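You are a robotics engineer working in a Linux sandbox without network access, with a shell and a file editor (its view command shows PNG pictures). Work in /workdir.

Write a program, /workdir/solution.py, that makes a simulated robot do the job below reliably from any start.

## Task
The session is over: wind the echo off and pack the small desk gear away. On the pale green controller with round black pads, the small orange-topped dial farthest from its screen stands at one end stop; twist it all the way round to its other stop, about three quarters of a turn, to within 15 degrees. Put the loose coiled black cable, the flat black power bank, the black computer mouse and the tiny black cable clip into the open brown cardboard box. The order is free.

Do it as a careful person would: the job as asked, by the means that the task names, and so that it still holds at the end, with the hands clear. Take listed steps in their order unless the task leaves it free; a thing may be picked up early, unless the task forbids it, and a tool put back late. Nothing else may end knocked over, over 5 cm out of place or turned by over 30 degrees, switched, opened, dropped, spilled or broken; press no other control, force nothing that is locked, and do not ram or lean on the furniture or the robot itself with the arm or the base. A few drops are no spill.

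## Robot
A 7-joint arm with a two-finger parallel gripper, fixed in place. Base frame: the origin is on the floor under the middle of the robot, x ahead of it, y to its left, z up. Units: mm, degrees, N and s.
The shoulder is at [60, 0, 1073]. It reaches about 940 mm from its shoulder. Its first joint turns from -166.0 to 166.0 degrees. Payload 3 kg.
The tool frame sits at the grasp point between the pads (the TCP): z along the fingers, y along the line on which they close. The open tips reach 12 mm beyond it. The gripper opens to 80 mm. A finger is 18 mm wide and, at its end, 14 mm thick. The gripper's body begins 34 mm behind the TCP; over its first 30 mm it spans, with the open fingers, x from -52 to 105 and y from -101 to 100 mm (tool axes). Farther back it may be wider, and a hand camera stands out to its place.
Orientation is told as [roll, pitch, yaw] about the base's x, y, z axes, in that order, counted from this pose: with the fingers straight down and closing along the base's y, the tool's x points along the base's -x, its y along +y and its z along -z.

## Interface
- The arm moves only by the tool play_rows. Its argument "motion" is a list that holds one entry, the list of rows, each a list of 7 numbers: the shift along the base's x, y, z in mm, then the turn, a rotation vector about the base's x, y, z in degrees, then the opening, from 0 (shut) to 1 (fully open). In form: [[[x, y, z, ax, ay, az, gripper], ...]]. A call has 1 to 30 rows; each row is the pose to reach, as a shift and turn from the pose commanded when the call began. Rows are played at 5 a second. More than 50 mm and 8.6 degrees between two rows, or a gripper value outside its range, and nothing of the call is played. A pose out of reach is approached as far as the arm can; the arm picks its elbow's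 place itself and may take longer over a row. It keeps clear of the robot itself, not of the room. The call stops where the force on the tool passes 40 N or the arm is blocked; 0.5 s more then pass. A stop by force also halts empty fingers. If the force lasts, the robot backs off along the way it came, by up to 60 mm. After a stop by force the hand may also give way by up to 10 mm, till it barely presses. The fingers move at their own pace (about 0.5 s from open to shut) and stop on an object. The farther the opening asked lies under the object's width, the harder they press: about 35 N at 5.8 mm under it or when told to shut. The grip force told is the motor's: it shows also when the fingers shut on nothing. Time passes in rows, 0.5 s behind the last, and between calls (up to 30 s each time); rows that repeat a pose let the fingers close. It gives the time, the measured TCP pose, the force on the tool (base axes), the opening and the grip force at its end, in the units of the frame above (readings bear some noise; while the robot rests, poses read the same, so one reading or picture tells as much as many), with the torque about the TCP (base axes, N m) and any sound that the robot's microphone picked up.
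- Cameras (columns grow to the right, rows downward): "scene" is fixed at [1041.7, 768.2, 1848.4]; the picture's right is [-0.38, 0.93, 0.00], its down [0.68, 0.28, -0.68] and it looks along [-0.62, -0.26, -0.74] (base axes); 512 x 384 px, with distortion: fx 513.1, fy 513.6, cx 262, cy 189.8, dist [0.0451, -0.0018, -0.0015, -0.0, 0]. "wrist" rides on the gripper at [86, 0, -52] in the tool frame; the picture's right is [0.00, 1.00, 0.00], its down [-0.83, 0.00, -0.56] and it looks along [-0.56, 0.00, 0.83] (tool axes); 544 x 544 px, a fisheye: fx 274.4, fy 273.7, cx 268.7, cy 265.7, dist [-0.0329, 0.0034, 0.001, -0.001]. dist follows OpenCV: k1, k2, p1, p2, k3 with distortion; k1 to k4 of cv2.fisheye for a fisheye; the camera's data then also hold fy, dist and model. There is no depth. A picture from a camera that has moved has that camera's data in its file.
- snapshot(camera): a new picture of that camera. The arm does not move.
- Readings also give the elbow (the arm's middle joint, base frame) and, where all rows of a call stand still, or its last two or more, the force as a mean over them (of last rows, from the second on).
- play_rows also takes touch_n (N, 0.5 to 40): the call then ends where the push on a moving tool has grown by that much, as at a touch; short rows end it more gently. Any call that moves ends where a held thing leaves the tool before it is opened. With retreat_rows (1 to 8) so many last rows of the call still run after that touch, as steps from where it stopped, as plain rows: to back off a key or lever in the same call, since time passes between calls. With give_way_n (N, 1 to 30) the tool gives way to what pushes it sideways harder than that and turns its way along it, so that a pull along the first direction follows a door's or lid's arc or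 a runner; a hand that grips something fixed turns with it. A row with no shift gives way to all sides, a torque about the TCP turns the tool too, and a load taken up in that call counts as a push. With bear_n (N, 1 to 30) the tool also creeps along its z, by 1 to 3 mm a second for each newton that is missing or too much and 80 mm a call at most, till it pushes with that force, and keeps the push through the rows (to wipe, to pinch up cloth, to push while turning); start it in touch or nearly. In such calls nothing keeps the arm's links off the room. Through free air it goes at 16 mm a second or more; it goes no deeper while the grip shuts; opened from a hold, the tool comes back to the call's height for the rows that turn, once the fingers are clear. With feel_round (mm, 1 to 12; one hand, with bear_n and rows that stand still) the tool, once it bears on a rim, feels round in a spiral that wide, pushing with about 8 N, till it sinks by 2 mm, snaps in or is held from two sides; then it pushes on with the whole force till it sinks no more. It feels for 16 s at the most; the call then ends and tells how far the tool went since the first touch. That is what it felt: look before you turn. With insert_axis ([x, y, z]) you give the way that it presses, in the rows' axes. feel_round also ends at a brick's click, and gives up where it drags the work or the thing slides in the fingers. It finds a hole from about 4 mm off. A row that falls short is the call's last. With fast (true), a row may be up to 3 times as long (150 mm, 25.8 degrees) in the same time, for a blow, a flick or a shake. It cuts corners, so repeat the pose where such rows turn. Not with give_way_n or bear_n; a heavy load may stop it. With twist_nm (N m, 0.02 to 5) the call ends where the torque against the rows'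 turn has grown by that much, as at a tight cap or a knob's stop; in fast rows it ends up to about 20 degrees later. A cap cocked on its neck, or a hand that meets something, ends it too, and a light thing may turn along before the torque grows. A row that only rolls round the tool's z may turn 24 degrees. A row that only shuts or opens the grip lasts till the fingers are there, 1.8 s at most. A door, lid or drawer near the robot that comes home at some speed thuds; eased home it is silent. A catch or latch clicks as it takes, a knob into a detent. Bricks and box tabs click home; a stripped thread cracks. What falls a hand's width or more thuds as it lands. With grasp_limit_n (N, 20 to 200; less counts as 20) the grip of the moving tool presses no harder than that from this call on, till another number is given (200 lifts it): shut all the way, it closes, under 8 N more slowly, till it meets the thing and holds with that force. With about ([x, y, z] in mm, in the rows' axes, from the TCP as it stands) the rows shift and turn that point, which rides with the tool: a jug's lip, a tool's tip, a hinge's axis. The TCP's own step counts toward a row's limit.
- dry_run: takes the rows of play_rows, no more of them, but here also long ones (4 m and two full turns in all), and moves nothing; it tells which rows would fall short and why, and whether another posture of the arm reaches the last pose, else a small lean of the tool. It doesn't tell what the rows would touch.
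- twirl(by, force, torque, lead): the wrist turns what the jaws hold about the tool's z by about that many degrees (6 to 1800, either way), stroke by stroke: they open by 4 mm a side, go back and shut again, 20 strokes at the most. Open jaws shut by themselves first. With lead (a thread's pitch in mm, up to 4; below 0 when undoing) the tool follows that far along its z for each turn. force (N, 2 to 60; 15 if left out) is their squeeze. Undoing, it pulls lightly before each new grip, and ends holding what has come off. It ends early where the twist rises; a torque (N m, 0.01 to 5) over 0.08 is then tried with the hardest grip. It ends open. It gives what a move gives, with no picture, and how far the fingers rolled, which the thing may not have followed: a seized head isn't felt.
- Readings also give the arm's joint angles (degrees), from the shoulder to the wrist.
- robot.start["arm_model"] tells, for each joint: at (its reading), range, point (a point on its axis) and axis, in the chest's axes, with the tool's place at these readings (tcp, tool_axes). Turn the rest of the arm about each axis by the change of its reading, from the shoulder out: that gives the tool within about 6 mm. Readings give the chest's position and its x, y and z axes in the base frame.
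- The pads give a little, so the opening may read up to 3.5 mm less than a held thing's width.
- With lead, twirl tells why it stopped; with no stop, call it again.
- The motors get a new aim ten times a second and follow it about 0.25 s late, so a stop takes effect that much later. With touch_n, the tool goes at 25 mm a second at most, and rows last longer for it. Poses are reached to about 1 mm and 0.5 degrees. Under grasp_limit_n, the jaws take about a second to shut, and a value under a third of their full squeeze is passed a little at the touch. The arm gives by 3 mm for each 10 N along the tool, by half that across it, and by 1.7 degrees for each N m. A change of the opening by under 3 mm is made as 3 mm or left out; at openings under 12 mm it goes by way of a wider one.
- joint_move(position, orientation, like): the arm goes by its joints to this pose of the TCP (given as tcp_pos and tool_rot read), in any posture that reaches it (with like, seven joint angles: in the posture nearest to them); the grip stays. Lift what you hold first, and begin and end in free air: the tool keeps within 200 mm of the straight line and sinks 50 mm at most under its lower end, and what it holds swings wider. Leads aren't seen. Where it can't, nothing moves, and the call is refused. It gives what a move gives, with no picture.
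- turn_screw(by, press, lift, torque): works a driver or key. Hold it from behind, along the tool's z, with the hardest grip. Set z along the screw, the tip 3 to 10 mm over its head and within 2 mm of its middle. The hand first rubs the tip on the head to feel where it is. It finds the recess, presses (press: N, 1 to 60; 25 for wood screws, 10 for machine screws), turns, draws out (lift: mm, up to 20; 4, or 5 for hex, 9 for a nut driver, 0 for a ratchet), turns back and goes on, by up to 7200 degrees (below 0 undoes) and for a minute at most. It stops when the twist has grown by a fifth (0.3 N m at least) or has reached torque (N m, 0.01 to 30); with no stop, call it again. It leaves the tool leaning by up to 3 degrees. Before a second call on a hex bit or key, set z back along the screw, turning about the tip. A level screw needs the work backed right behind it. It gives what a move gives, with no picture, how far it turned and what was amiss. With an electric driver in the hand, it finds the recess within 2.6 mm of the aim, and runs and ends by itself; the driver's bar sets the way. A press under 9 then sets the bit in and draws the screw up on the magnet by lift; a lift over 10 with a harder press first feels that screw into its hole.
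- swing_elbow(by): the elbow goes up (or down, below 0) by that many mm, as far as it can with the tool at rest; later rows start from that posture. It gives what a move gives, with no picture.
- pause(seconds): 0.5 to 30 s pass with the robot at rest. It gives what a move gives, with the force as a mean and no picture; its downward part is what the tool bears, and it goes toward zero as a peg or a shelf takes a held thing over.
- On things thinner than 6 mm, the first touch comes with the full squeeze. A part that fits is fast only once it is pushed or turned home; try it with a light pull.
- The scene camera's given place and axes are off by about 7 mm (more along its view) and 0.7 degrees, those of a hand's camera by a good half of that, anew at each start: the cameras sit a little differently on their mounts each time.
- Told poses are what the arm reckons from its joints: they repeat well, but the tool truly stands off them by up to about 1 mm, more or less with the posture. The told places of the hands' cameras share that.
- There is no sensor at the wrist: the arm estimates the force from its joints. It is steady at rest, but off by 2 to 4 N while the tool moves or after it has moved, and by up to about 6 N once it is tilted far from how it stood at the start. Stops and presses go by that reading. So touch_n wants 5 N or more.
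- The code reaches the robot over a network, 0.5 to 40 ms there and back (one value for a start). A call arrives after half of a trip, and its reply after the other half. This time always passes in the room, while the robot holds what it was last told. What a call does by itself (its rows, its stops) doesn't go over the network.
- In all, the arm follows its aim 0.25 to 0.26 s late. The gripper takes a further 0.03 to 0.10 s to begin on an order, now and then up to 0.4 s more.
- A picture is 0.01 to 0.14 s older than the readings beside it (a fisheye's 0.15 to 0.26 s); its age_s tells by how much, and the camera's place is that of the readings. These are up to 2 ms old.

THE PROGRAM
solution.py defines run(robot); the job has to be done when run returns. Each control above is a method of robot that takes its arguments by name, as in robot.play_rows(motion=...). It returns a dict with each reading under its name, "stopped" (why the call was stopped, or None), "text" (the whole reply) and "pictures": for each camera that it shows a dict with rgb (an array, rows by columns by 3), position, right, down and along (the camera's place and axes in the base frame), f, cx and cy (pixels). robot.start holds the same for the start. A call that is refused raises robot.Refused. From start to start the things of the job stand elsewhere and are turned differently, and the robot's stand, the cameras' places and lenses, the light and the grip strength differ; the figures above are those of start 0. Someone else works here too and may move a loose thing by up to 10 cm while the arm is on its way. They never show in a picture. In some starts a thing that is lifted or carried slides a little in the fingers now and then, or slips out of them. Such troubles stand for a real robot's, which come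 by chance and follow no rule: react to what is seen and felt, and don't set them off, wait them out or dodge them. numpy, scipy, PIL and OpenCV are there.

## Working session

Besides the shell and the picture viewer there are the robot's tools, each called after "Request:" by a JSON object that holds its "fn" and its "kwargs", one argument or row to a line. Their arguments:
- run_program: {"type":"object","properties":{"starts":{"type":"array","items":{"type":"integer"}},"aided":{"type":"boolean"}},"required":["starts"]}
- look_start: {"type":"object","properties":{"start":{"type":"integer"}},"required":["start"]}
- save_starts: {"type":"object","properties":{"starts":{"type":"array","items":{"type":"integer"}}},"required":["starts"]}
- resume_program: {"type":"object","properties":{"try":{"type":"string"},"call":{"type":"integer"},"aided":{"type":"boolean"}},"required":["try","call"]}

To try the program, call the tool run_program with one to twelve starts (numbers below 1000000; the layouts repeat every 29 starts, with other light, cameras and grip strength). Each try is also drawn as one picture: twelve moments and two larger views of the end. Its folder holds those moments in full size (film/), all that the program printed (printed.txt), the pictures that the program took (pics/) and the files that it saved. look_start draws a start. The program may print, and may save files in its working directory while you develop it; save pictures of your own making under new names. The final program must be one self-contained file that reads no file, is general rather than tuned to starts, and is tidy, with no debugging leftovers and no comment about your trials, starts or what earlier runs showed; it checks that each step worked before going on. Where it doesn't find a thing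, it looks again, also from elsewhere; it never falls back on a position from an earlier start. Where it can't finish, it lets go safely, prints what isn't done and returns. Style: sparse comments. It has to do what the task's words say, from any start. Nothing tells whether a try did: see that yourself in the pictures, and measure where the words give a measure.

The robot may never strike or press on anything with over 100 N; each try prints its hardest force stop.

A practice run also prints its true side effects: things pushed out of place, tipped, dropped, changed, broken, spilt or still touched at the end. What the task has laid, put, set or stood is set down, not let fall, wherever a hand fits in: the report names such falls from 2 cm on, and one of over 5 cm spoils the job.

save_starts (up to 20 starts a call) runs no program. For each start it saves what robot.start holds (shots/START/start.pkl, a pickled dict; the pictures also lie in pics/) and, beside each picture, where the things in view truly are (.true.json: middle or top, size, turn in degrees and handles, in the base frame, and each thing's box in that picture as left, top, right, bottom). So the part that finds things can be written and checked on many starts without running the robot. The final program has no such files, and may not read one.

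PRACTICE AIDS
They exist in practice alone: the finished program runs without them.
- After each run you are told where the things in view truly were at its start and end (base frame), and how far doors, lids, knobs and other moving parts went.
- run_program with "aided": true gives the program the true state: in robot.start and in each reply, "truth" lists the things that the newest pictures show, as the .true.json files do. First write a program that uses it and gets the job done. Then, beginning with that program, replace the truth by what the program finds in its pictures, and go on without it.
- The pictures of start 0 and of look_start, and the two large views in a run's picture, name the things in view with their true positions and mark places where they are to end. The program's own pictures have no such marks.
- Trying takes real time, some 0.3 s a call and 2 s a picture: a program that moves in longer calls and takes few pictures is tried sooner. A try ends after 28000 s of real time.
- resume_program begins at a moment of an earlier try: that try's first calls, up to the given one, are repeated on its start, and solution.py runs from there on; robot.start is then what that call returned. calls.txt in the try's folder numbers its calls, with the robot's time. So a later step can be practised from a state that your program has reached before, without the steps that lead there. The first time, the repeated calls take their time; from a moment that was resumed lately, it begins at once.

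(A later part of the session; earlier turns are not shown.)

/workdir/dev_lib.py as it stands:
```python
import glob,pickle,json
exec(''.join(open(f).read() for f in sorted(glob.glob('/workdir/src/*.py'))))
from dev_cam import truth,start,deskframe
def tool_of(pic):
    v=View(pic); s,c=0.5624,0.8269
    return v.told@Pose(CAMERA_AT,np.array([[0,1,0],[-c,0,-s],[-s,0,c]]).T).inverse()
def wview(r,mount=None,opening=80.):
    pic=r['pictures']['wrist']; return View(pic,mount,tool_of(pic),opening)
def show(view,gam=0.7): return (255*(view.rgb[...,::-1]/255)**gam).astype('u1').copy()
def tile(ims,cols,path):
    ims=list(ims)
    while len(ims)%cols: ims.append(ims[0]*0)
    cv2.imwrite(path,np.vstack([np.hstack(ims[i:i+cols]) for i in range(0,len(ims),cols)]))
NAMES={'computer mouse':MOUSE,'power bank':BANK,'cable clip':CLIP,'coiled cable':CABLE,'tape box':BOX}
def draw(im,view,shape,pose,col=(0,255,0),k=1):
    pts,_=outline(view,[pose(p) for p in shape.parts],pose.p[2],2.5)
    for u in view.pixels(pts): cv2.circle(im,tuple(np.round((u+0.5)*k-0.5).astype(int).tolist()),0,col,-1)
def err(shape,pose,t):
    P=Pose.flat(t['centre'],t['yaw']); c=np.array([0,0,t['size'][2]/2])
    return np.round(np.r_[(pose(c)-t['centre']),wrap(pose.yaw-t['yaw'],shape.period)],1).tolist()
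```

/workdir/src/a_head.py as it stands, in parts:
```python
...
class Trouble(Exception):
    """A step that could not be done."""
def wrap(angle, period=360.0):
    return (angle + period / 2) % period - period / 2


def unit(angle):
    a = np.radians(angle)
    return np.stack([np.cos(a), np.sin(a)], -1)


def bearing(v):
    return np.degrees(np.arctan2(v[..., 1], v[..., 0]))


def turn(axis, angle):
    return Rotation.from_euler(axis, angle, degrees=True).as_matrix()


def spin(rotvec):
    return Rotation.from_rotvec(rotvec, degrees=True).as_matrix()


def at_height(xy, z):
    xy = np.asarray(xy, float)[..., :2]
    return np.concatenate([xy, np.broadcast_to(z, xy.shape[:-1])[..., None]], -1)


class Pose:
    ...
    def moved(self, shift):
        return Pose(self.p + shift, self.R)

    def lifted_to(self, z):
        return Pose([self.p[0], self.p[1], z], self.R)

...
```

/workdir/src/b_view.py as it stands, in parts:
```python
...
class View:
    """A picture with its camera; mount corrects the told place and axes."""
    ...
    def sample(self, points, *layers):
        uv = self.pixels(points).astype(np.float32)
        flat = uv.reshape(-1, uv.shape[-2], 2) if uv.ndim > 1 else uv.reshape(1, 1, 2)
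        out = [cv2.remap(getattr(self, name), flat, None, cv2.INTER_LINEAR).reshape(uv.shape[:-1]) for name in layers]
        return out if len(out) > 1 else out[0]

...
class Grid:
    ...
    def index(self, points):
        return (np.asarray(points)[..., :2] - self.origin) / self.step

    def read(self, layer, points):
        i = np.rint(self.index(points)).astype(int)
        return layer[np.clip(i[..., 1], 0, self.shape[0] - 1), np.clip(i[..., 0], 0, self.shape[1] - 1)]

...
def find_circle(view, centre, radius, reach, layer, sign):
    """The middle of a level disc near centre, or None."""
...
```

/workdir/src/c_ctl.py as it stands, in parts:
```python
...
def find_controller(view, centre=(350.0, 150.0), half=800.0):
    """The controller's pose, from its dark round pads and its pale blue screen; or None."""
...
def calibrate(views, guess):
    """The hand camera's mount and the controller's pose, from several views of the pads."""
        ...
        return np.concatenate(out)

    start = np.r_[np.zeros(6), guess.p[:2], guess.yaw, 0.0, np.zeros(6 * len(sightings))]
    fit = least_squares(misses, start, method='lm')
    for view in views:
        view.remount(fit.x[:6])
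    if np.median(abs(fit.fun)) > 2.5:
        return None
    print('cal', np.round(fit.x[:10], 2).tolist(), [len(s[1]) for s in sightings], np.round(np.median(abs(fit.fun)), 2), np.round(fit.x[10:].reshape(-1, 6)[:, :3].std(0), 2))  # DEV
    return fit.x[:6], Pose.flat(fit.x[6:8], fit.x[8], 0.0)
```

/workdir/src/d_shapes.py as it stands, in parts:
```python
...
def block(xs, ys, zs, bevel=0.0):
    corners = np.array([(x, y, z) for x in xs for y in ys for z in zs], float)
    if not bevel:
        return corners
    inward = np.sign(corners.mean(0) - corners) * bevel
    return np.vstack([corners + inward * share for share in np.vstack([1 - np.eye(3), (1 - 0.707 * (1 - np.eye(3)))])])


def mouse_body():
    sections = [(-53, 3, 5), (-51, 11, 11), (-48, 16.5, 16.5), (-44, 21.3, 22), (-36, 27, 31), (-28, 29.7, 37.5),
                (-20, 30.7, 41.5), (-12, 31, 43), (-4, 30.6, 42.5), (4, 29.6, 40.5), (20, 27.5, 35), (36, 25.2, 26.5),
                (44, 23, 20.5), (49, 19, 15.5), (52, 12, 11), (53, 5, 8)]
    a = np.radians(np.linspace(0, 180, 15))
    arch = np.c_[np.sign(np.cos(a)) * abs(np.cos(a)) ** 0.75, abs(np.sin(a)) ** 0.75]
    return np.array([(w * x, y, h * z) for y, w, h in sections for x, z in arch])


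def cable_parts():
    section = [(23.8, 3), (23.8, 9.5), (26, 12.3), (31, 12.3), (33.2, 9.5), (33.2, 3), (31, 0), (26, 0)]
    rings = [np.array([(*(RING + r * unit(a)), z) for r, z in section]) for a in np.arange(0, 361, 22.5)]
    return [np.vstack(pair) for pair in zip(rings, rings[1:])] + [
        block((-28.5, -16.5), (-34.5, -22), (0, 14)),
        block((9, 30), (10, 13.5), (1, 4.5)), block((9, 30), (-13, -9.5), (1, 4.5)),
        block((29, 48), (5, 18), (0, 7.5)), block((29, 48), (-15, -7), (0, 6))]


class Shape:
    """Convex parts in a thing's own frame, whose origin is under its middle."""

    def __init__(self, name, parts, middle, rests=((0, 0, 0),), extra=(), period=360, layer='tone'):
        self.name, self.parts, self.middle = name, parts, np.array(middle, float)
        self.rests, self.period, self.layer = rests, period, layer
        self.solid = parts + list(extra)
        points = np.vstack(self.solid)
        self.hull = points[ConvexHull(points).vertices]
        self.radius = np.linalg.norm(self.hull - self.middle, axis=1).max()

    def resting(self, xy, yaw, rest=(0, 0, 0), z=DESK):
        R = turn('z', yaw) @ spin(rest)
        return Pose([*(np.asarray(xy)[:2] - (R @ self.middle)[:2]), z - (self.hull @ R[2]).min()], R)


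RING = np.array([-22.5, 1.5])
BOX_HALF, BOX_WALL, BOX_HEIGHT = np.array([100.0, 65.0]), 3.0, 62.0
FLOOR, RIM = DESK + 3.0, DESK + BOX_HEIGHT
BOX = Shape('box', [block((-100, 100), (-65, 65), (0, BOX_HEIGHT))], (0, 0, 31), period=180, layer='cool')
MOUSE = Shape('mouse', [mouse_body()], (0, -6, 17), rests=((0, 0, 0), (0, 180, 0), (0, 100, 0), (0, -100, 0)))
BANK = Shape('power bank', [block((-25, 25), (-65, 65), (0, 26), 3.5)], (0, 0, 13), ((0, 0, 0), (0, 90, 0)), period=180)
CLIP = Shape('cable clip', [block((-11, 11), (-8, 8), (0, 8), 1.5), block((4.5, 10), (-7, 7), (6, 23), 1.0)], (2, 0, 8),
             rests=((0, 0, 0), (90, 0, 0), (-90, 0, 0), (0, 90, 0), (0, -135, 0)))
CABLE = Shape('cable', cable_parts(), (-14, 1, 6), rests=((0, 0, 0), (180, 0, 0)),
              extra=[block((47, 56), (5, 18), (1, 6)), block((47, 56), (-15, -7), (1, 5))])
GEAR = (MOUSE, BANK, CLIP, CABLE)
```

View /workdir/v/z.png

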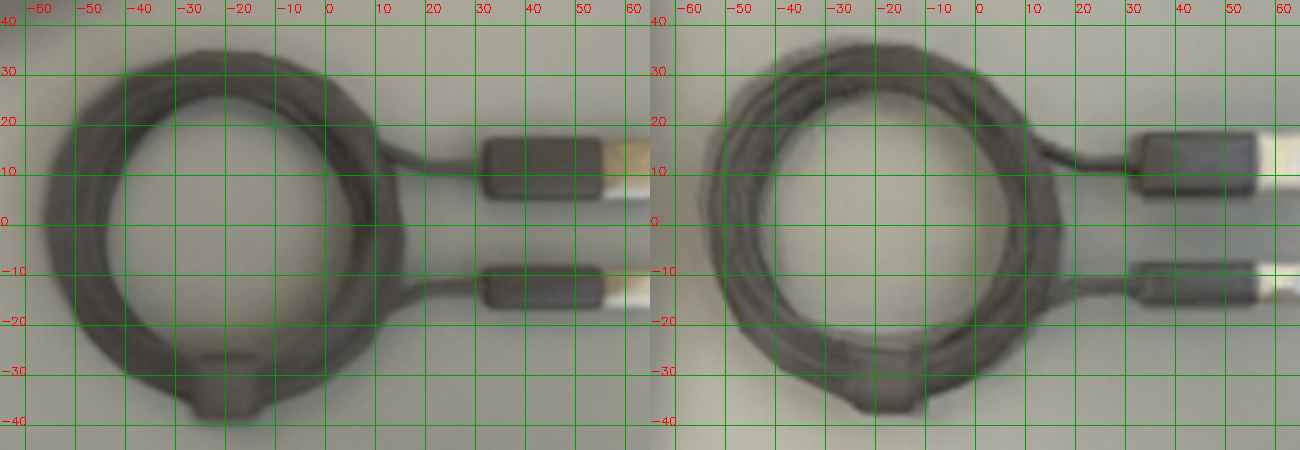

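```bash
cd /workdir; python3 - <<'E'
s=open('src/d_shapes.py').read()
a=s.index("def mouse_body"); b=s.index("class Shape")
s=s[:a]+'''def mouse_body():
    sections = [(-53, 2.5, 5.5), (-51, 10.3, 11.5), (-48, 16.7, 16.8), (-44, 20.9, 23.7), (-36, 26.4, 33), (-28, 29.4, 37.5),
                (-20, 30.6, 40.3), (-12, 31.1, 41.5), (-4, 30.6, 41), (4, 29.7, 39.4), (20, 28, 34), (36, 26.2, 26.1),
                (44, 23.8, 21.6), (49, 20.7, 18), (52, 13.6, 13.4), (53, 4.5, 8.3)]
    a = np.radians([0, 3, 10, 20, 32, 45, 60, 75, 90])
    arch = [(side * x, z) for x, z in zip(abs(np.cos(a)) ** 0.96, np.sin(a) ** 0.5) for side in (-1, 1)]
    return np.array([(w * x, y, h * z) for y, w, h in sections for x, z in arch])


def cable_parts():
    section = [(25.3, 3.5), (25.3, 9), (28.5, 12.6), (32.3, 12.6), (35.7, 9), (35.7, 3.5), (32.3, 0), (28.5, 0)]
    rings = [np.array([(*(RING + r * unit(a)), z) for r, z in section]) for a in np.arange(0, 361, 22.5)]
    return [np.vstack(pair) for pair in zip(rings, rings[1:])] + [
        block((-26, -14), (-38, -24.5), (0, 14), 2.0),
        block((12, 32), (10.3, 13.7), (1.5, 5)), block((12, 32), (-13.7, -10.3), (1.5, 5)),
        block((31.5, 55.5), (5.8, 18), (0, 7.5)), block((31.5, 55.5), (-16.3, -7.8), (0, 6))]


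'''+s[b:]
s=s.replace("RING = np.array([-22.5, 1.5])","RING, RING_RADIUS = np.array([-20.0, 0.0]), 30.5")
s=s.replace("[block((-100, 100), (-65, 65), (0, BOX_HEIGHT))]","[block((-99.8, 99.8), (-65, 65), (0, 61.5))]")
s=s.replace("block((-25, 25), (-65, 65), (0, 26), 3.5)","block((-24.8, 24.8), (-65, 65), (0, 26), 4.0)")
s=s.replace("[block((-11, 11), (-8, 8), (0, 8), 1.5), block((4.5, 10), (-7, 7), (6, 23), 1.0)], (2, 0, 8)","[block((-11, 11), (-8, 8), (0, 11.8), 3.5), block((3.4, 8.8), (-6.6, 6.6), (6, 22.5), 1.0)], (1, 0, 8)")
s=s.replace("extra=[block((47, 56), (5, 18), (1, 6)), block((47, 56), (-15, -7), (1, 5))]","extra=[block((55, 66), (6, 18), (1, 6)), block((55, 63), (-16, -8), (1, 5))]").replace("(-14, 1, 6)","(-11, 0, 6)")
open('src/d_shapes.py','w').write(s)
E
cat > src/b_hand.py <<'E'
# ---------------------------------------------------------------- the arm

TIP, PALM = 12.7, 33.5
TRAVEL_Z = DESK + 125.0


def hand_blocks(opening):
    """Convex pieces of the two fingers, in the tool frame."""
    levels = [(TIP, 0.0, 14.5, 9.0), (-7.0, 0.0, 16.0, 9.0), (-22.5, 8.0, 26.5, 10.5), (-PALM, 0.0, 26.5, 10.5)]
    return [np.array([(x * w, side * (opening / 2 + y), z) for z, y0, y1, w in pair for y in (y0, y1) for x in (-1, 1)])
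            for side in (-1, 1) for pair in zip(levels, levels[1:])]


def sheet(xs, ys, z, spacing=7.0):
    xs, ys = (np.linspace(a, b, int(np.ceil((b - a) / spacing)) + 1) for a, b in (xs, ys))
    return np.array([(x, y, z) for x in xs for y in ys])


def finger_points(opening):
    levels = [(TIP, 0.0, 14.5), (3.0, 0.0, 15.0), (-7.0, 0.0, 16.0), (-12.0, 5.0, 19.5), (-17.0, 9.0, 23.0), (-22.5, 12.0, 26.5)]
    half = np.vstack([sheet((-9.5, 9.5), (opening / 2 + y0, opening / 2 + y1), z) for z, y0, y1 in levels])
    return np.vstack([half, half * [1, -1, 1]])


BODY_POINTS = np.vstack([
    sheet((-24, 24), (-101, 101), -PALM), sheet((-32, 32), (-103, 103), -55.0, 12.0),
    sheet((62, 105), (-22, 22), -PALM), sheet((24, 62), (-15, 15), -48.0), sheet((-52, -24), (-20, 20), -36.0),
    sheet((-55, 55), (-60, 60), -95.0, 14.0)])


def hand_pose(p, yaw, pitch=0.0, roll=0.0):
    return Pose(p, Rotation.from_euler('xyz', [roll, pitch, yaw], degrees=True).as_matrix() @ FINGERS_DOWN)


def stretch(p, fingers):
    """How far the wrist has to be from the shoulder; the arm manages about 715 mm."""
    d = p - 207.0 * fingers - SHOULDER
    along = (d * fingers).sum(-1)
    return np.hypot(np.sqrt(np.maximum((d * d).sum(-1) - along ** 2, 0)) - 88.0, along)


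def twist(p, yaw):
    """The turn of the last joint from the middle of its range; it manages about 160 degrees either way."""
    return wrap(yaw - bearing(p - SHOULDER) - 45.0)


def within_reach(pose):
    """The pose, drawn toward the robot as far as it has to be."""
    inward = -at_height(unit(bearing(pose.p - SHOULDER)), 0.0)
    while stretch(pose.p, pose.R[:, 2]) > 705 and np.linalg.norm((pose.p - SHOULDER)[:2]) > 400:
        pose = pose.moved(5 * inward)
    return pose


def camera_over(xy, yaw, z):
    """The upright hand pose that puts the camera over xy."""
    p = at_height(np.asarray(xy)[:2] + CAMERA_AT[0] * unit(yaw), z)
    now = twist(p, yaw)
    return within_reach(hand_pose(p, yaw + np.clip(now, -150, 150) - now))


def pose_terms(pose):
    """Position, lean and yaw, the yaw unwrapped so that the last joint stays in its range."""
    axis = np.cross(-UP, pose.R[:, 2])
    lean = axis / (np.linalg.norm(axis) + 1e-12) * pose.tilt
    yaw = Pose(pose.p, spin(-lean) @ pose.R).yaw
    return np.r_[pose.p, lean[:2], bearing(pose.p - SHOULDER) + 45.0 + twist(pose.p, yaw)]


def path(start, goal, step, turn_step):
    a, b = pose_terms(start), pose_terms(goal)
    ends = [(bearing(q[:2] - SHOULDER[:2]), np.linalg.norm(q[:2] - SHOULDER[:2])) for q in (a, b)]
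    swing = abs(ends[1][0] - ends[0][0])
    length = np.linalg.norm(b[:3] - a[:3]) * (1 + swing / 400 if swing > 40 else 1)
    n = int(np.ceil(max(length / step, np.linalg.norm(b[3:] - a[3:]) / turn_step, 1)))
    poses = []
    for share in np.arange(1, n + 1) / n:
        q = a + share * (b - a)
        if swing > 40:
            azimuth, radius = np.array(ends[0]) + share * (np.array(ends[1]) - ends[0])
            q[:2] = SHOULDER[:2] + radius * unit(azimuth)
        poses.append(Pose(q[:3], spin([q[3], q[4], 0.0]) @ turn('z', q[5]) @ FINGERS_DOWN))
    return poses


class Arm:
    def __init__(self, robot):
        self.robot, self.mount = robot, np.zeros(6)
        self.note(robot.start)
        self.aim, self.opening = self.tool, 80.0

    def note(self, reply):
        roll, pitch, yaw = reply['tool_rot']
        self.tool = hand_pose(reply['tcp_pos'], yaw, pitch, roll)
        self.width, self.stopped = reply['width'], reply['stopped']
        self.force = np.array(reply.get('mean force', reply['ft_force']))
        self.reply = reply  # DEV

    def play(self, poses, **options):
        """Plays the poses as rows; False where the arm was stopped or fell short."""
        for first in range(0, len(poses), 20):
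            chunk = poses[first:first + 20]
            rows = [[*(pose.p - self.aim.p), *Rotation.from_matrix(pose.R @ self.aim.R.T).as_rotvec(degrees=True),
                     self.opening / 80.0] for pose in chunk]
            self.note(self.robot.play_rows(motion=[np.array(rows).tolist()], **options))
            self.aim = chunk[-1]
            dev_move(self, options)  # DEV
            if self.stopped:
                self.aim = self.tool
                return False
        return np.linalg.norm(self.tool.p - self.aim.p) < 6.0

    def move(self, goal, step=40.0, turn_step=8.0, rest=0, **options):
        return self.play(path(self.aim, goal, step, turn_step) + [goal] * rest, **options)

    def travel(self, goal, step=40.0, rest=2):
        """Up, across and down, clear of all that stands on the desk."""
        level = max(min(self.aim.p[2], goal.p[2]), TRAVEL_Z - 20 + 0.5 * max(self.aim.tilt, goal.tilt))
        stops = [self.aim] + [pose.lifted_to(level) for pose in (self.aim, goal) if pose.p[2] < level - 1] + [goal]
        return self.play([pose for a, b in zip(stops, stops[1:]) for pose in path(a, b, step, 8.0)] + [goal] * rest)

    def set_fingers(self, opening, force=200):
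        self.opening = float(np.clip(opening, 0, 80))
        self.play([self.aim] * (7 if self.opening == 0 else 3), grasp_limit_n=force)

    def look(self, camera='wrist'):
        reply = self.robot.snapshot(camera=camera)
        dev_look(self, reply)  # DEV
        picture = reply['pictures'][camera]
        return View(picture, self.mount, self.tool, self.width) if camera == 'wrist' else View(picture)

    def look_from(self, pose):
        for _ in range(2):
            if self.travel(pose):
                break
        return self.look()


E
cat > src/c_dial.py <<'E'
def seek_controller(arm, pictures):
    for view in (View(pictures['wrist'], None, arm.tool), View(pictures['scene'])):
        pose = find_controller(view)
        if pose is not None:
            return pose
    for spot in sweep(bearing(arm.tool.p - SHOULDER)):
        pose = find_controller(arm.look_from(spot)) or find_controller(arm.look('scene'))
        if pose is not None:
            return pose
    raise Trouble('the controller was not found')


def sweep(azimuth):
    """High places to look from, on an arc round the robot, the nearest first."""
    bearings = sorted(np.arange(-60, 121, 30), key=lambda a: abs(a - azimuth))
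    return [hand_pose(at_height(SHOULDER[:2] + 520 * unit(a), DESK + 340), a) for a in bearings]


def calibrate_camera(arm, guess):
    """Looks at the controller from several sides; sets the camera's mount and gives the controller's pose."""
    for _ in range(3):
        azimuth = bearing(guess.p - SHOULDER)
        guess = find_controller(arm.look_from(camera_over(guess.p[:2] - 70 * unit(azimuth), azimuth, DESK + 240))) or guess
        middle, views = guess([-10.0, -5.0, PAD_Z]), []
        for yaw, pitch, distance in ((-80, 0, 140), (-10, 22, 190), (55, 0, 130), (120, 0, 190), (185, 15, 140)):
            pose = hand_pose(middle, azimuth + yaw, pitch)
            views.append(arm.look_from(pose.moved(-pose.R @ [20.0, 0.0, distance])))
        result = calibrate(views, guess)
        if result is not None:
            arm.mount = result[0]
            return result[1]
        arm.travel(arm.aim.lifted_to(DESK + 300))
        guess = seek_controller(arm, {name: arm.robot.snapshot(camera=name)['pictures'][name] for name in ('wrist', 'scene')})
    raise Trouble('the hand camera could not be calibrated on the controller')


def read_dial(view, controller):
    """The middle of the dial farthest from the screen, and its pointer's bearing on the controller; or None."""
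    farthest = DIALS[np.argmax(np.linalg.norm(DIALS - SCREEN, axis=1))]
    centre = find_circle(view, controller(at_height(farthest, DIAL_Z)), DIAL_RADIUS, 3.5, 'cool', 1)
    if centre is None:
        return None
    angles = np.arange(0, 360, 2.0)
    spokes = at_height(unit(angles + controller.yaw), 0.0)
    white = view.sample(centre + np.arange(3.4, 5.1, 0.4)[:, None, None] * spokes, 'cool').mean(0)
    white = ndimage.gaussian_filter1d(white, 3, mode='wrap') - ndimage.median_filter(white, 45, mode='wrap')
    dev_print('dial', np.round(centre, 1), angles[np.argmax(white)], round(float(white.max()), 2), np.round(controller(at_height(farthest, DIAL_Z)), 1))  # DEV
    return (centre, angles[np.argmax(white)]) if white.max() > 0.08 else None


def inspect_dial(arm, controller, yaw):
    """Reads the dial from close above, from another side if need be; gives the controller's pose too."""
    for aside in (0, -30, 30, -60):
        spot = controller(at_height(DIALS[-1], 0.0))[:2] - 15 * unit(yaw + aside)
        view = arm.look_from(camera_over(spot, yaw + aside, DESK + 115))
        reading = read_dial(view, controller)
        if reading is not None:
            return controller, *reading
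        high = arm.look_from(camera_over(controller.p[:2] - 60 * unit(yaw), yaw, DESK + 240))
        controller = find_controller(high) or controller
    raise Trouble('the dial could not be read')


def wind_dial(arm, controller):
    """Turns the dial in strokes that keep the fingers away from its neighbour."""
    travel, stroke, overrun = 270.0, 93.0, 8.0
    spot = controller(at_height(DIALS[-1], 0.0))
    square = min((controller.yaw, controller.yaw + 180), key=lambda yaw: abs(twist(spot, yaw)))
    facing = controller.yaw + 90
    controller, centre, pointer = inspect_dial(arm, controller, facing)
    # The scale is open toward the player: the pointer's side tells which stop it stands at.
    sense = 1 if np.cos(np.radians(pointer)) > 0 else -1
    first, left = pointer, travel
    for _ in range(4):
        count = int(np.ceil((left + overrun) / stroke))
        arc = (left + overrun) / count
        grip = at_height(centre, DIAL_Z - 10 + TIP)
        begin, end = (hand_pose(grip, square + sense * side * arc / 2) for side in (-1, 1))
        arm.opening = 25.0
        if arm.travel(begin.lifted_to(grip[2] + 22), rest=1) and arm.move(begin, 5.0, rest=1, touch_n=7):
            for k in range(count):
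                arm.set_fingers(0, force=20)
                turned = 10 < arm.width < 22 and arm.move(end, turn_step=6.0, rest=1, twist_nm=0.5)
                arm.set_fingers(25)
                if not turned or (k < count - 1 and not arm.move(begin, rest=1)):
                    break
        arm.move(arm.aim.lifted_to(TRAVEL_Z - 20), 20.0)
        arm.opening = 80.0
        controller, centre, pointer = inspect_dial(arm, controller, facing)
        left = travel - ((sense * (pointer - first) + 45) % 360 - 45)
        if left < 7:
            return
    if left > 12:
        raise Trouble(f'the dial is {left:.0f} degrees short of its stop')


E
cat > src/z_dev.py <<'E'
DEV = {'log': [], 'truth': {}, 'views': []}
DEV_NAMES = {'mouse': 'computer mouse', 'power bank': 'power bank', 'cable clip': 'cable clip', 'cable': 'coiled cable', 'box': 'tape box'}


def dev_print(*a):
    DEV['log'].append(' '.join(str(x) for x in a))
    open('dev.txt', 'a').write(DEV['log'][-1] + '\n')


def dev_move(arm, options):
    r = arm.reply
    DEV['t'] = r['time']
    extra = [l for l in r['text'].split('\n') if 'sound' in l or 'hear' in l or 'short' in l]
    dev_print('  mv', r['time'], np.round(arm.aim.p, 1).tolist(), r['tcp_pos'], r['tool_rot'], 'w', r['width'], r['grasp_force'], 'F', r['ft_force'], 'j7', r['joint angles'][6], options or '', ('STOP ' + str(r['stopped'])) if r['stopped'] else '', extra or '')


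def dev_look(arm, reply):
    DEV['truth'] = {t['name']: t for t in reply.get('truth', [])}
    DEV['n'] = DEV.get('n', 0) + 1
    dev_print('  look', DEV['n'], 'w', arm.width)
    import pickle
    pickle.dump((reply['pictures'], arm.mount, (arm.tool.p, arm.tool.R), arm.width, DEV['truth']), open(f"view{DEV['n']:03d}.pkl", 'wb'))


def dev_err(tag, shape, fit):
    if fit is None:
        return dev_print(tag, shape.name, 'None')
    t = DEV['truth'].get(DEV_NAMES[shape.name])
    pose = fit.pose
    c = pose([0, 0, {'mouse': 21.5, 'power bank': 13, 'cable clip': 11.5, 'cable': 7, 'box': 31}[shape.name]])
    out = f'{tag} {shape.name} at {np.round(c, 1).tolist()} yaw {pose.yaw:.1f} tilt {np.degrees(np.arccos(np.clip(pose.R[2, 2], -1, 1))):.1f} score {fit.score:.2f} seen {fit.seen:.2f}'
    if t:
        out += f" ERR {np.round(c - t['centre'], 1).tolist()} {wrap(pose.yaw - t['yaw'], shape.period):.1f} true tilt {t['tilt']} foot {t['foot_top_z']}"
    dev_print(out)
E
sed -i "s/    print('cal'/    dev_print('cal'/" src/c_ctl.py
cat >> dev_lib.py <<'E'
dev_print=print
E
python3 - <<'E'
from dev_lib import *
for run,tag in (('004_start9','ctl'),('003_start1','dial')):
    L=pickle.load(open(f'runs/{run}/log.pkl','rb')); m=np.load(f'runs/{run}/mount.npy')
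    V=[wview(r,m) for t,r in L if t==tag][:8]; m,p=calibrate(V,find_controller(V[0]))
    A=np.zeros((3,3)); b=np.zeros(3)
    for v in V:
        r=read_dial(v,p)
        if r: d=r[0]-v.eye; d/=np.linalg.norm(d); M=np.eye(3)-np.outer(d,d); A+=M; b+=M@v.eye
    print('tri',np.linalg.solve(A,b))
E
```

```text
cal [-1.56, 2.41, 0.01, -0.18, 0.22, 0.03, 443.44, 337.66, -55.03, -0.53] [15, 15, 14, 11, 14, 15, 15, 14] 0.14 [0.1  0.09 0.14]
dial [586.1 290.2 776. ] 322.0 0.2 [586.3 289.8 776. ]
dial [585.4 290.4 776. ] 330.0 0.09 [586.3 289.8 776. ]
dial [586.  289.7 776. ] 322.0 0.25 [586.3 289.8 776. ]
dial [586. 290. 776.] 322.0 0.24 [586.3 289.8 776. ]
dial [585.6 290.6 776. ] 328.0 0.12 [586.3 289.8 776. ]
tri [586.47438183 289.9145074  774.72647487]
cal [-0.93, 2.83, -7.01, -0.1, 0.2, 0.16, 478.0, 303.29, -54.96, -0.03] [14, 9, 8, 13, 5, 5, 5, 5] 0.17 [0.1  0.12 0.07]
dial [620.7 254.9 776. ] 318.0 0.17 [620.9 255.6 776. ]
dial [620.6 255.1 776. ] 318.0 0.34 [620.9 255.6 776. ]
dial [621.1 255.7 776. ] 312.0 0.32 [620.9 255.6 776. ]
dial [621.2 255.4 776. ] 304.0 0.24 [620.9 255.6 776. ]
dial [620.7 255.5 776. ] 322.0 0.27 [620.9 255.6 776. ]
dial [621.1 255.5 776. ] 320.0 0.43 [620.9 255.6 776. ]
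dial [621.  255.4 776. ] 320.0 0.44 [620.9 255.6 776. ]
dial [621.  255.4 776. ] 320.0 0.44 [620.9 255.6 776. ]
tri [620.96606253 255.40263968 775.78132386]
```

```bash
cd /workdir && ls && wc -l src/*.py && cat src/a_head.py src/b_hand.py
```

```text
dev_base.py
dev_cam.py
dev_carve.py
dev_e1.py
dev_e2.py
dev_e3.py
dev_lib.py
dev_pack.py
dev_shape.py
dev_sheet.py
dev_t1.py
dev_t2.py
pics
runs
shots
solution.py
src
start0
v
   84 src/a_head.py
  138 src/b_hand.py
  152 src/b_view.py
   73 src/c_ctl.py
   96 src/c_dial.py
   57 src/d_shapes.py
  144 src/e_fit.py
   34 src/z_dev.py
  778 total
"""Winds the echo dial of the pad controller off and packs the small desk gear into the box."""
import cv2
import numpy as np
from scipy import ndimage
from scipy.optimize import least_squares
from scipy.spatial import ConvexHull
from scipy.spatial.transform import Rotation

UP = np.array([0.0, 0.0, 1.0])
DESK = 740.0
SHOULDER = np.array([60.0, 0.0, 1073.0])
FINGERS_DOWN = np.diag([-1.0, 1.0, -1.0])
CAMERA_AT = np.array([86.0, 0.0, -52.0])

# The controller in its own frame: x along its rows, y toward the dials.
PADS = np.array([(x + 50.0 * k, y) for x, y in ((-111.8, -58.4), (-86.8, -12.4), (-111.8, 33.6)) for k in range(5)])
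DIALS = np.array([(28.1 + 31.0 * k, 89.6) for k in range(4)])
SCREEN = np.array([-60.0, 88.0])
PAD_Z, PAD_RADIUS = DESK + 22.5, 20.0
DIAL_Z, DIAL_RADIUS = DESK + 36.0, 5.8


class Trouble(Exception):
    """A step that could not be done."""


def wrap(angle, period=360.0):
    return (angle + period / 2) % period - period / 2


def unit(angle):
    a = np.radians(angle)
    return np.stack([np.cos(a), np.sin(a)], -1)


def bearing(v):
    return np.degrees(np.arctan2(v[..., 1], v[..., 0]))


def turn(axis, angle):
    return Rotation.from_euler(axis, angle, degrees=True).as_matrix()


def spin(rotvec):
    return Rotation.from_rotvec(rotvec, degrees=True).as_matrix()


def at_height(xy, z):
    xy = np.asarray(xy, float)[..., :2]
    return np.concatenate([xy, np.broadcast_to(z, xy.shape[:-1])[..., None]], -1)


class Pose:
    def __init__(self, p, R):
        self.p, self.R = np.array(p, float), np.array(R, float)

    @staticmethod
    def flat(xy, yaw, z=DESK):
        return Pose([xy[0], xy[1], z], turn('z', yaw))

    def __call__(self, points):
        return np.asarray(points, float) @ self.R.T + self.p

    def __matmul__(self, other):
        return Pose(self(other.p), self.R @ other.R)

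    def inverse(self):
        return Pose(-self.p @ self.R, self.R.T)

    def moved(self, shift):
        return Pose(self.p + shift, self.R)

    def lifted_to(self, z):
        return Pose([self.p[0], self.p[1], z], self.R)

    @property
    def yaw(self):
        return bearing(self.R[:, 1]) - 90.0

    @property
    def tilt(self):
        return np.degrees(np.arccos(min(1.0, abs(self.R[2, 2]))))


# ---------------------------------------------------------------- the arm

TIP, PALM = 12.7, 33.5
TRAVEL_Z = DESK + 125.0


def hand_blocks(opening):
    """Convex pieces of the two fingers, in the tool frame."""
    levels = [(TIP, 0.0, 14.5, 9.0), (-7.0, 0.0, 16.0, 9.0), (-22.5, 8.0, 26.5, 10.5), (-PALM, 0.0, 26.5, 10.5)]
    return [np.array([(x * w, side * (opening / 2 + y), z) for z, y0, y1, w in pair for y in (y0, y1) for x in (-1, 1)])
            for side in (-1, 1) for pair in zip(levels, levels[1:])]


def sheet(xs, ys, z, spacing=7.0):
    xs, ys = (np.linspace(a, b, int(np.ceil((b - a) / spacing)) + 1) for a, b in (xs, ys))
    return np.array([(x, y, z) for x in xs for y in ys])


def finger_points(opening):
    levels = [(TIP, 0.0, 14.5), (3.0, 0.0, 15.0), (-7.0, 0.0, 16.0), (-12.0, 5.0, 19.5), (-17.0, 9.0, 23.0), (-22.5, 12.0, 26.5)]
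    half = np.vstack([sheet((-9.5, 9.5), (opening / 2 + y0, opening / 2 + y1), z) for z, y0, y1 in levels])
    return np.vstack([half, half * [1, -1, 1]])


BODY_POINTS = np.vstack([
    sheet((-24, 24), (-101, 101), -PALM), sheet((-32, 32), (-103, 103), -55.0, 12.0),
    sheet((62, 105), (-22, 22), -PALM), sheet((24, 62), (-15, 15), -48.0), sheet((-52, -24), (-20, 20), -36.0),
    sheet((-55, 55), (-60, 60), -95.0, 14.0)])


def hand_pose(p, yaw, pitch=0.0, roll=0.0):
    return Pose(p, Rotation.from_euler('xyz', [roll, pitch, yaw], degrees=True).as_matrix() @ FINGERS_DOWN)


def stretch(p, fingers):
    """How far the wrist has to be from the shoulder; the arm manages about 715 mm."""
    d = p - 207.0 * fingers - SHOULDER
    along = (d * fingers).sum(-1)
    return np.hypot(np.sqrt(np.maximum((d * d).sum(-1) - along ** 2, 0)) - 88.0, along)


def twist(p, yaw):
    """The turn of the last joint from the middle of its range; it manages about 160 degrees either way."""
    return wrap(yaw - bearing(p - SHOULDER) - 45.0)


def within_reach(pose):
    """The pose, drawn toward the robot as far as it has to be."""
    inward = -at_height(unit(bearing(pose.p - SHOULDER)), 0.0)
    while stretch(pose.p, pose.R[:, 2]) > 705 and np.linalg.norm((pose.p - SHOULDER)[:2]) > 400:
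        pose = pose.moved(5 * inward)
    return pose


def camera_over(xy, yaw, z):
    """The upright hand pose that puts the camera over xy."""
    p = at_height(np.asarray(xy)[:2] + CAMERA_AT[0] * unit(yaw), z)
    now = twist(p, yaw)
    return within_reach(hand_pose(p, yaw + np.clip(now, -150, 150) - now))


def pose_terms(pose):
    """Position, lean and yaw, the yaw unwrapped so that the last joint stays in its range."""
    axis = np.cross(-UP, pose.R[:, 2])
    lean = axis / (np.linalg.norm(axis) + 1e-12) * pose.tilt
    yaw = Pose(pose.p, spin(-lean) @ pose.R).yaw
    return np.r_[pose.p, lean[:2], bearing(pose.p - SHOULDER) + 45.0 + twist(pose.p, yaw)]


def path(start, goal, step, turn_step):
    a, b = pose_terms(start), pose_terms(goal)
    ends = [(bearing(q[:2] - SHOULDER[:2]), np.linalg.norm(q[:2] - SHOULDER[:2])) for q in (a, b)]
    swing = abs(ends[1][0] - ends[0][0])
    length = np.linalg.norm(b[:3] - a[:3]) * (1 + swing / 400 if swing > 40 else 1)
    n = int(np.ceil(max(length / step, np.linalg.norm(b[3:] - a[3:]) / turn_step, 1)))
    poses = []
    for share in np.arange(1, n + 1) / n:
        q = a + share * (b - a)
        if swing > 40:
            azimuth, radius = np.array(ends[0]) + share * (np.array(ends[1]) - ends[0])
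            q[:2] = SHOULDER[:2] + radius * unit(azimuth)
        poses.append(Pose(q[:3], spin([q[3], q[4], 0.0]) @ turn('z', q[5]) @ FINGERS_DOWN))
    return poses


class Arm:
    def __init__(self, robot):
        self.robot, self.mount = robot, np.zeros(6)
        self.note(robot.start)
        self.aim, self.opening = self.tool, 80.0

    def note(self, reply):
        roll, pitch, yaw = reply['tool_rot']
        self.tool = hand_pose(reply['tcp_pos'], yaw, pitch, roll)
        self.width, self.stopped = reply['width'], reply['stopped']
        self.force = np.array(reply.get('mean force', reply['ft_force']))
        self.reply = reply  # DEV

    def play(self, poses, **options):
        """Plays the poses as rows; False where the arm was stopped or fell short."""
        for first in range(0, len(poses), 20):
            chunk = poses[first:first + 20]
            rows = [[*(pose.p - self.aim.p), *Rotation.from_matrix(pose.R @ self.aim.R.T).as_rotvec(degrees=True),
                     self.opening / 80.0] for pose in chunk]
            self.note(self.robot.play_rows(motion=[np.array(rows).tolist()], **options))
            self.aim = chunk[-1]
            dev_move(self, options)  # DEV
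            if self.stopped:
                self.aim = self.tool
                return False
        return np.linalg.norm(self.tool.p - self.aim.p) < 6.0

    def move(self, goal, step=40.0, turn_step=8.0, rest=0, **options):
        return self.play(path(self.aim, goal, step, turn_step) + [goal] * rest, **options)

    def travel(self, goal, step=40.0, rest=2):
        """Up, across and down, clear of all that stands on the desk."""
        level = max(min(self.aim.p[2], goal.p[2]), TRAVEL_Z - 20 + 0.5 * max(self.aim.tilt, goal.tilt))
        stops = [self.aim] + [pose.lifted_to(level) for pose in (self.aim, goal) if pose.p[2] < level - 1] + [goal]
        return self.play([pose for a, b in zip(stops, stops[1:]) for pose in path(a, b, step, 8.0)] + [goal] * rest)

    def set_fingers(self, opening, force=200):
        self.opening = float(np.clip(opening, 0, 80))
        self.play([self.aim] * (7 if self.opening == 0 else 3), grasp_limit_n=force)

    def look(self, camera='wrist'):
        reply = self.robot.snapshot(camera=camera)
        dev_look(self, reply)  # DEV
        picture = reply['pictures'][camera]
        return View(picture, self.mount, self.tool, self.width) if camera == 'wrist' else View(picture)

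    def look_from(self, pose):
        for _ in range(2):
            if self.travel(pose):
                break
        return self.look()
```

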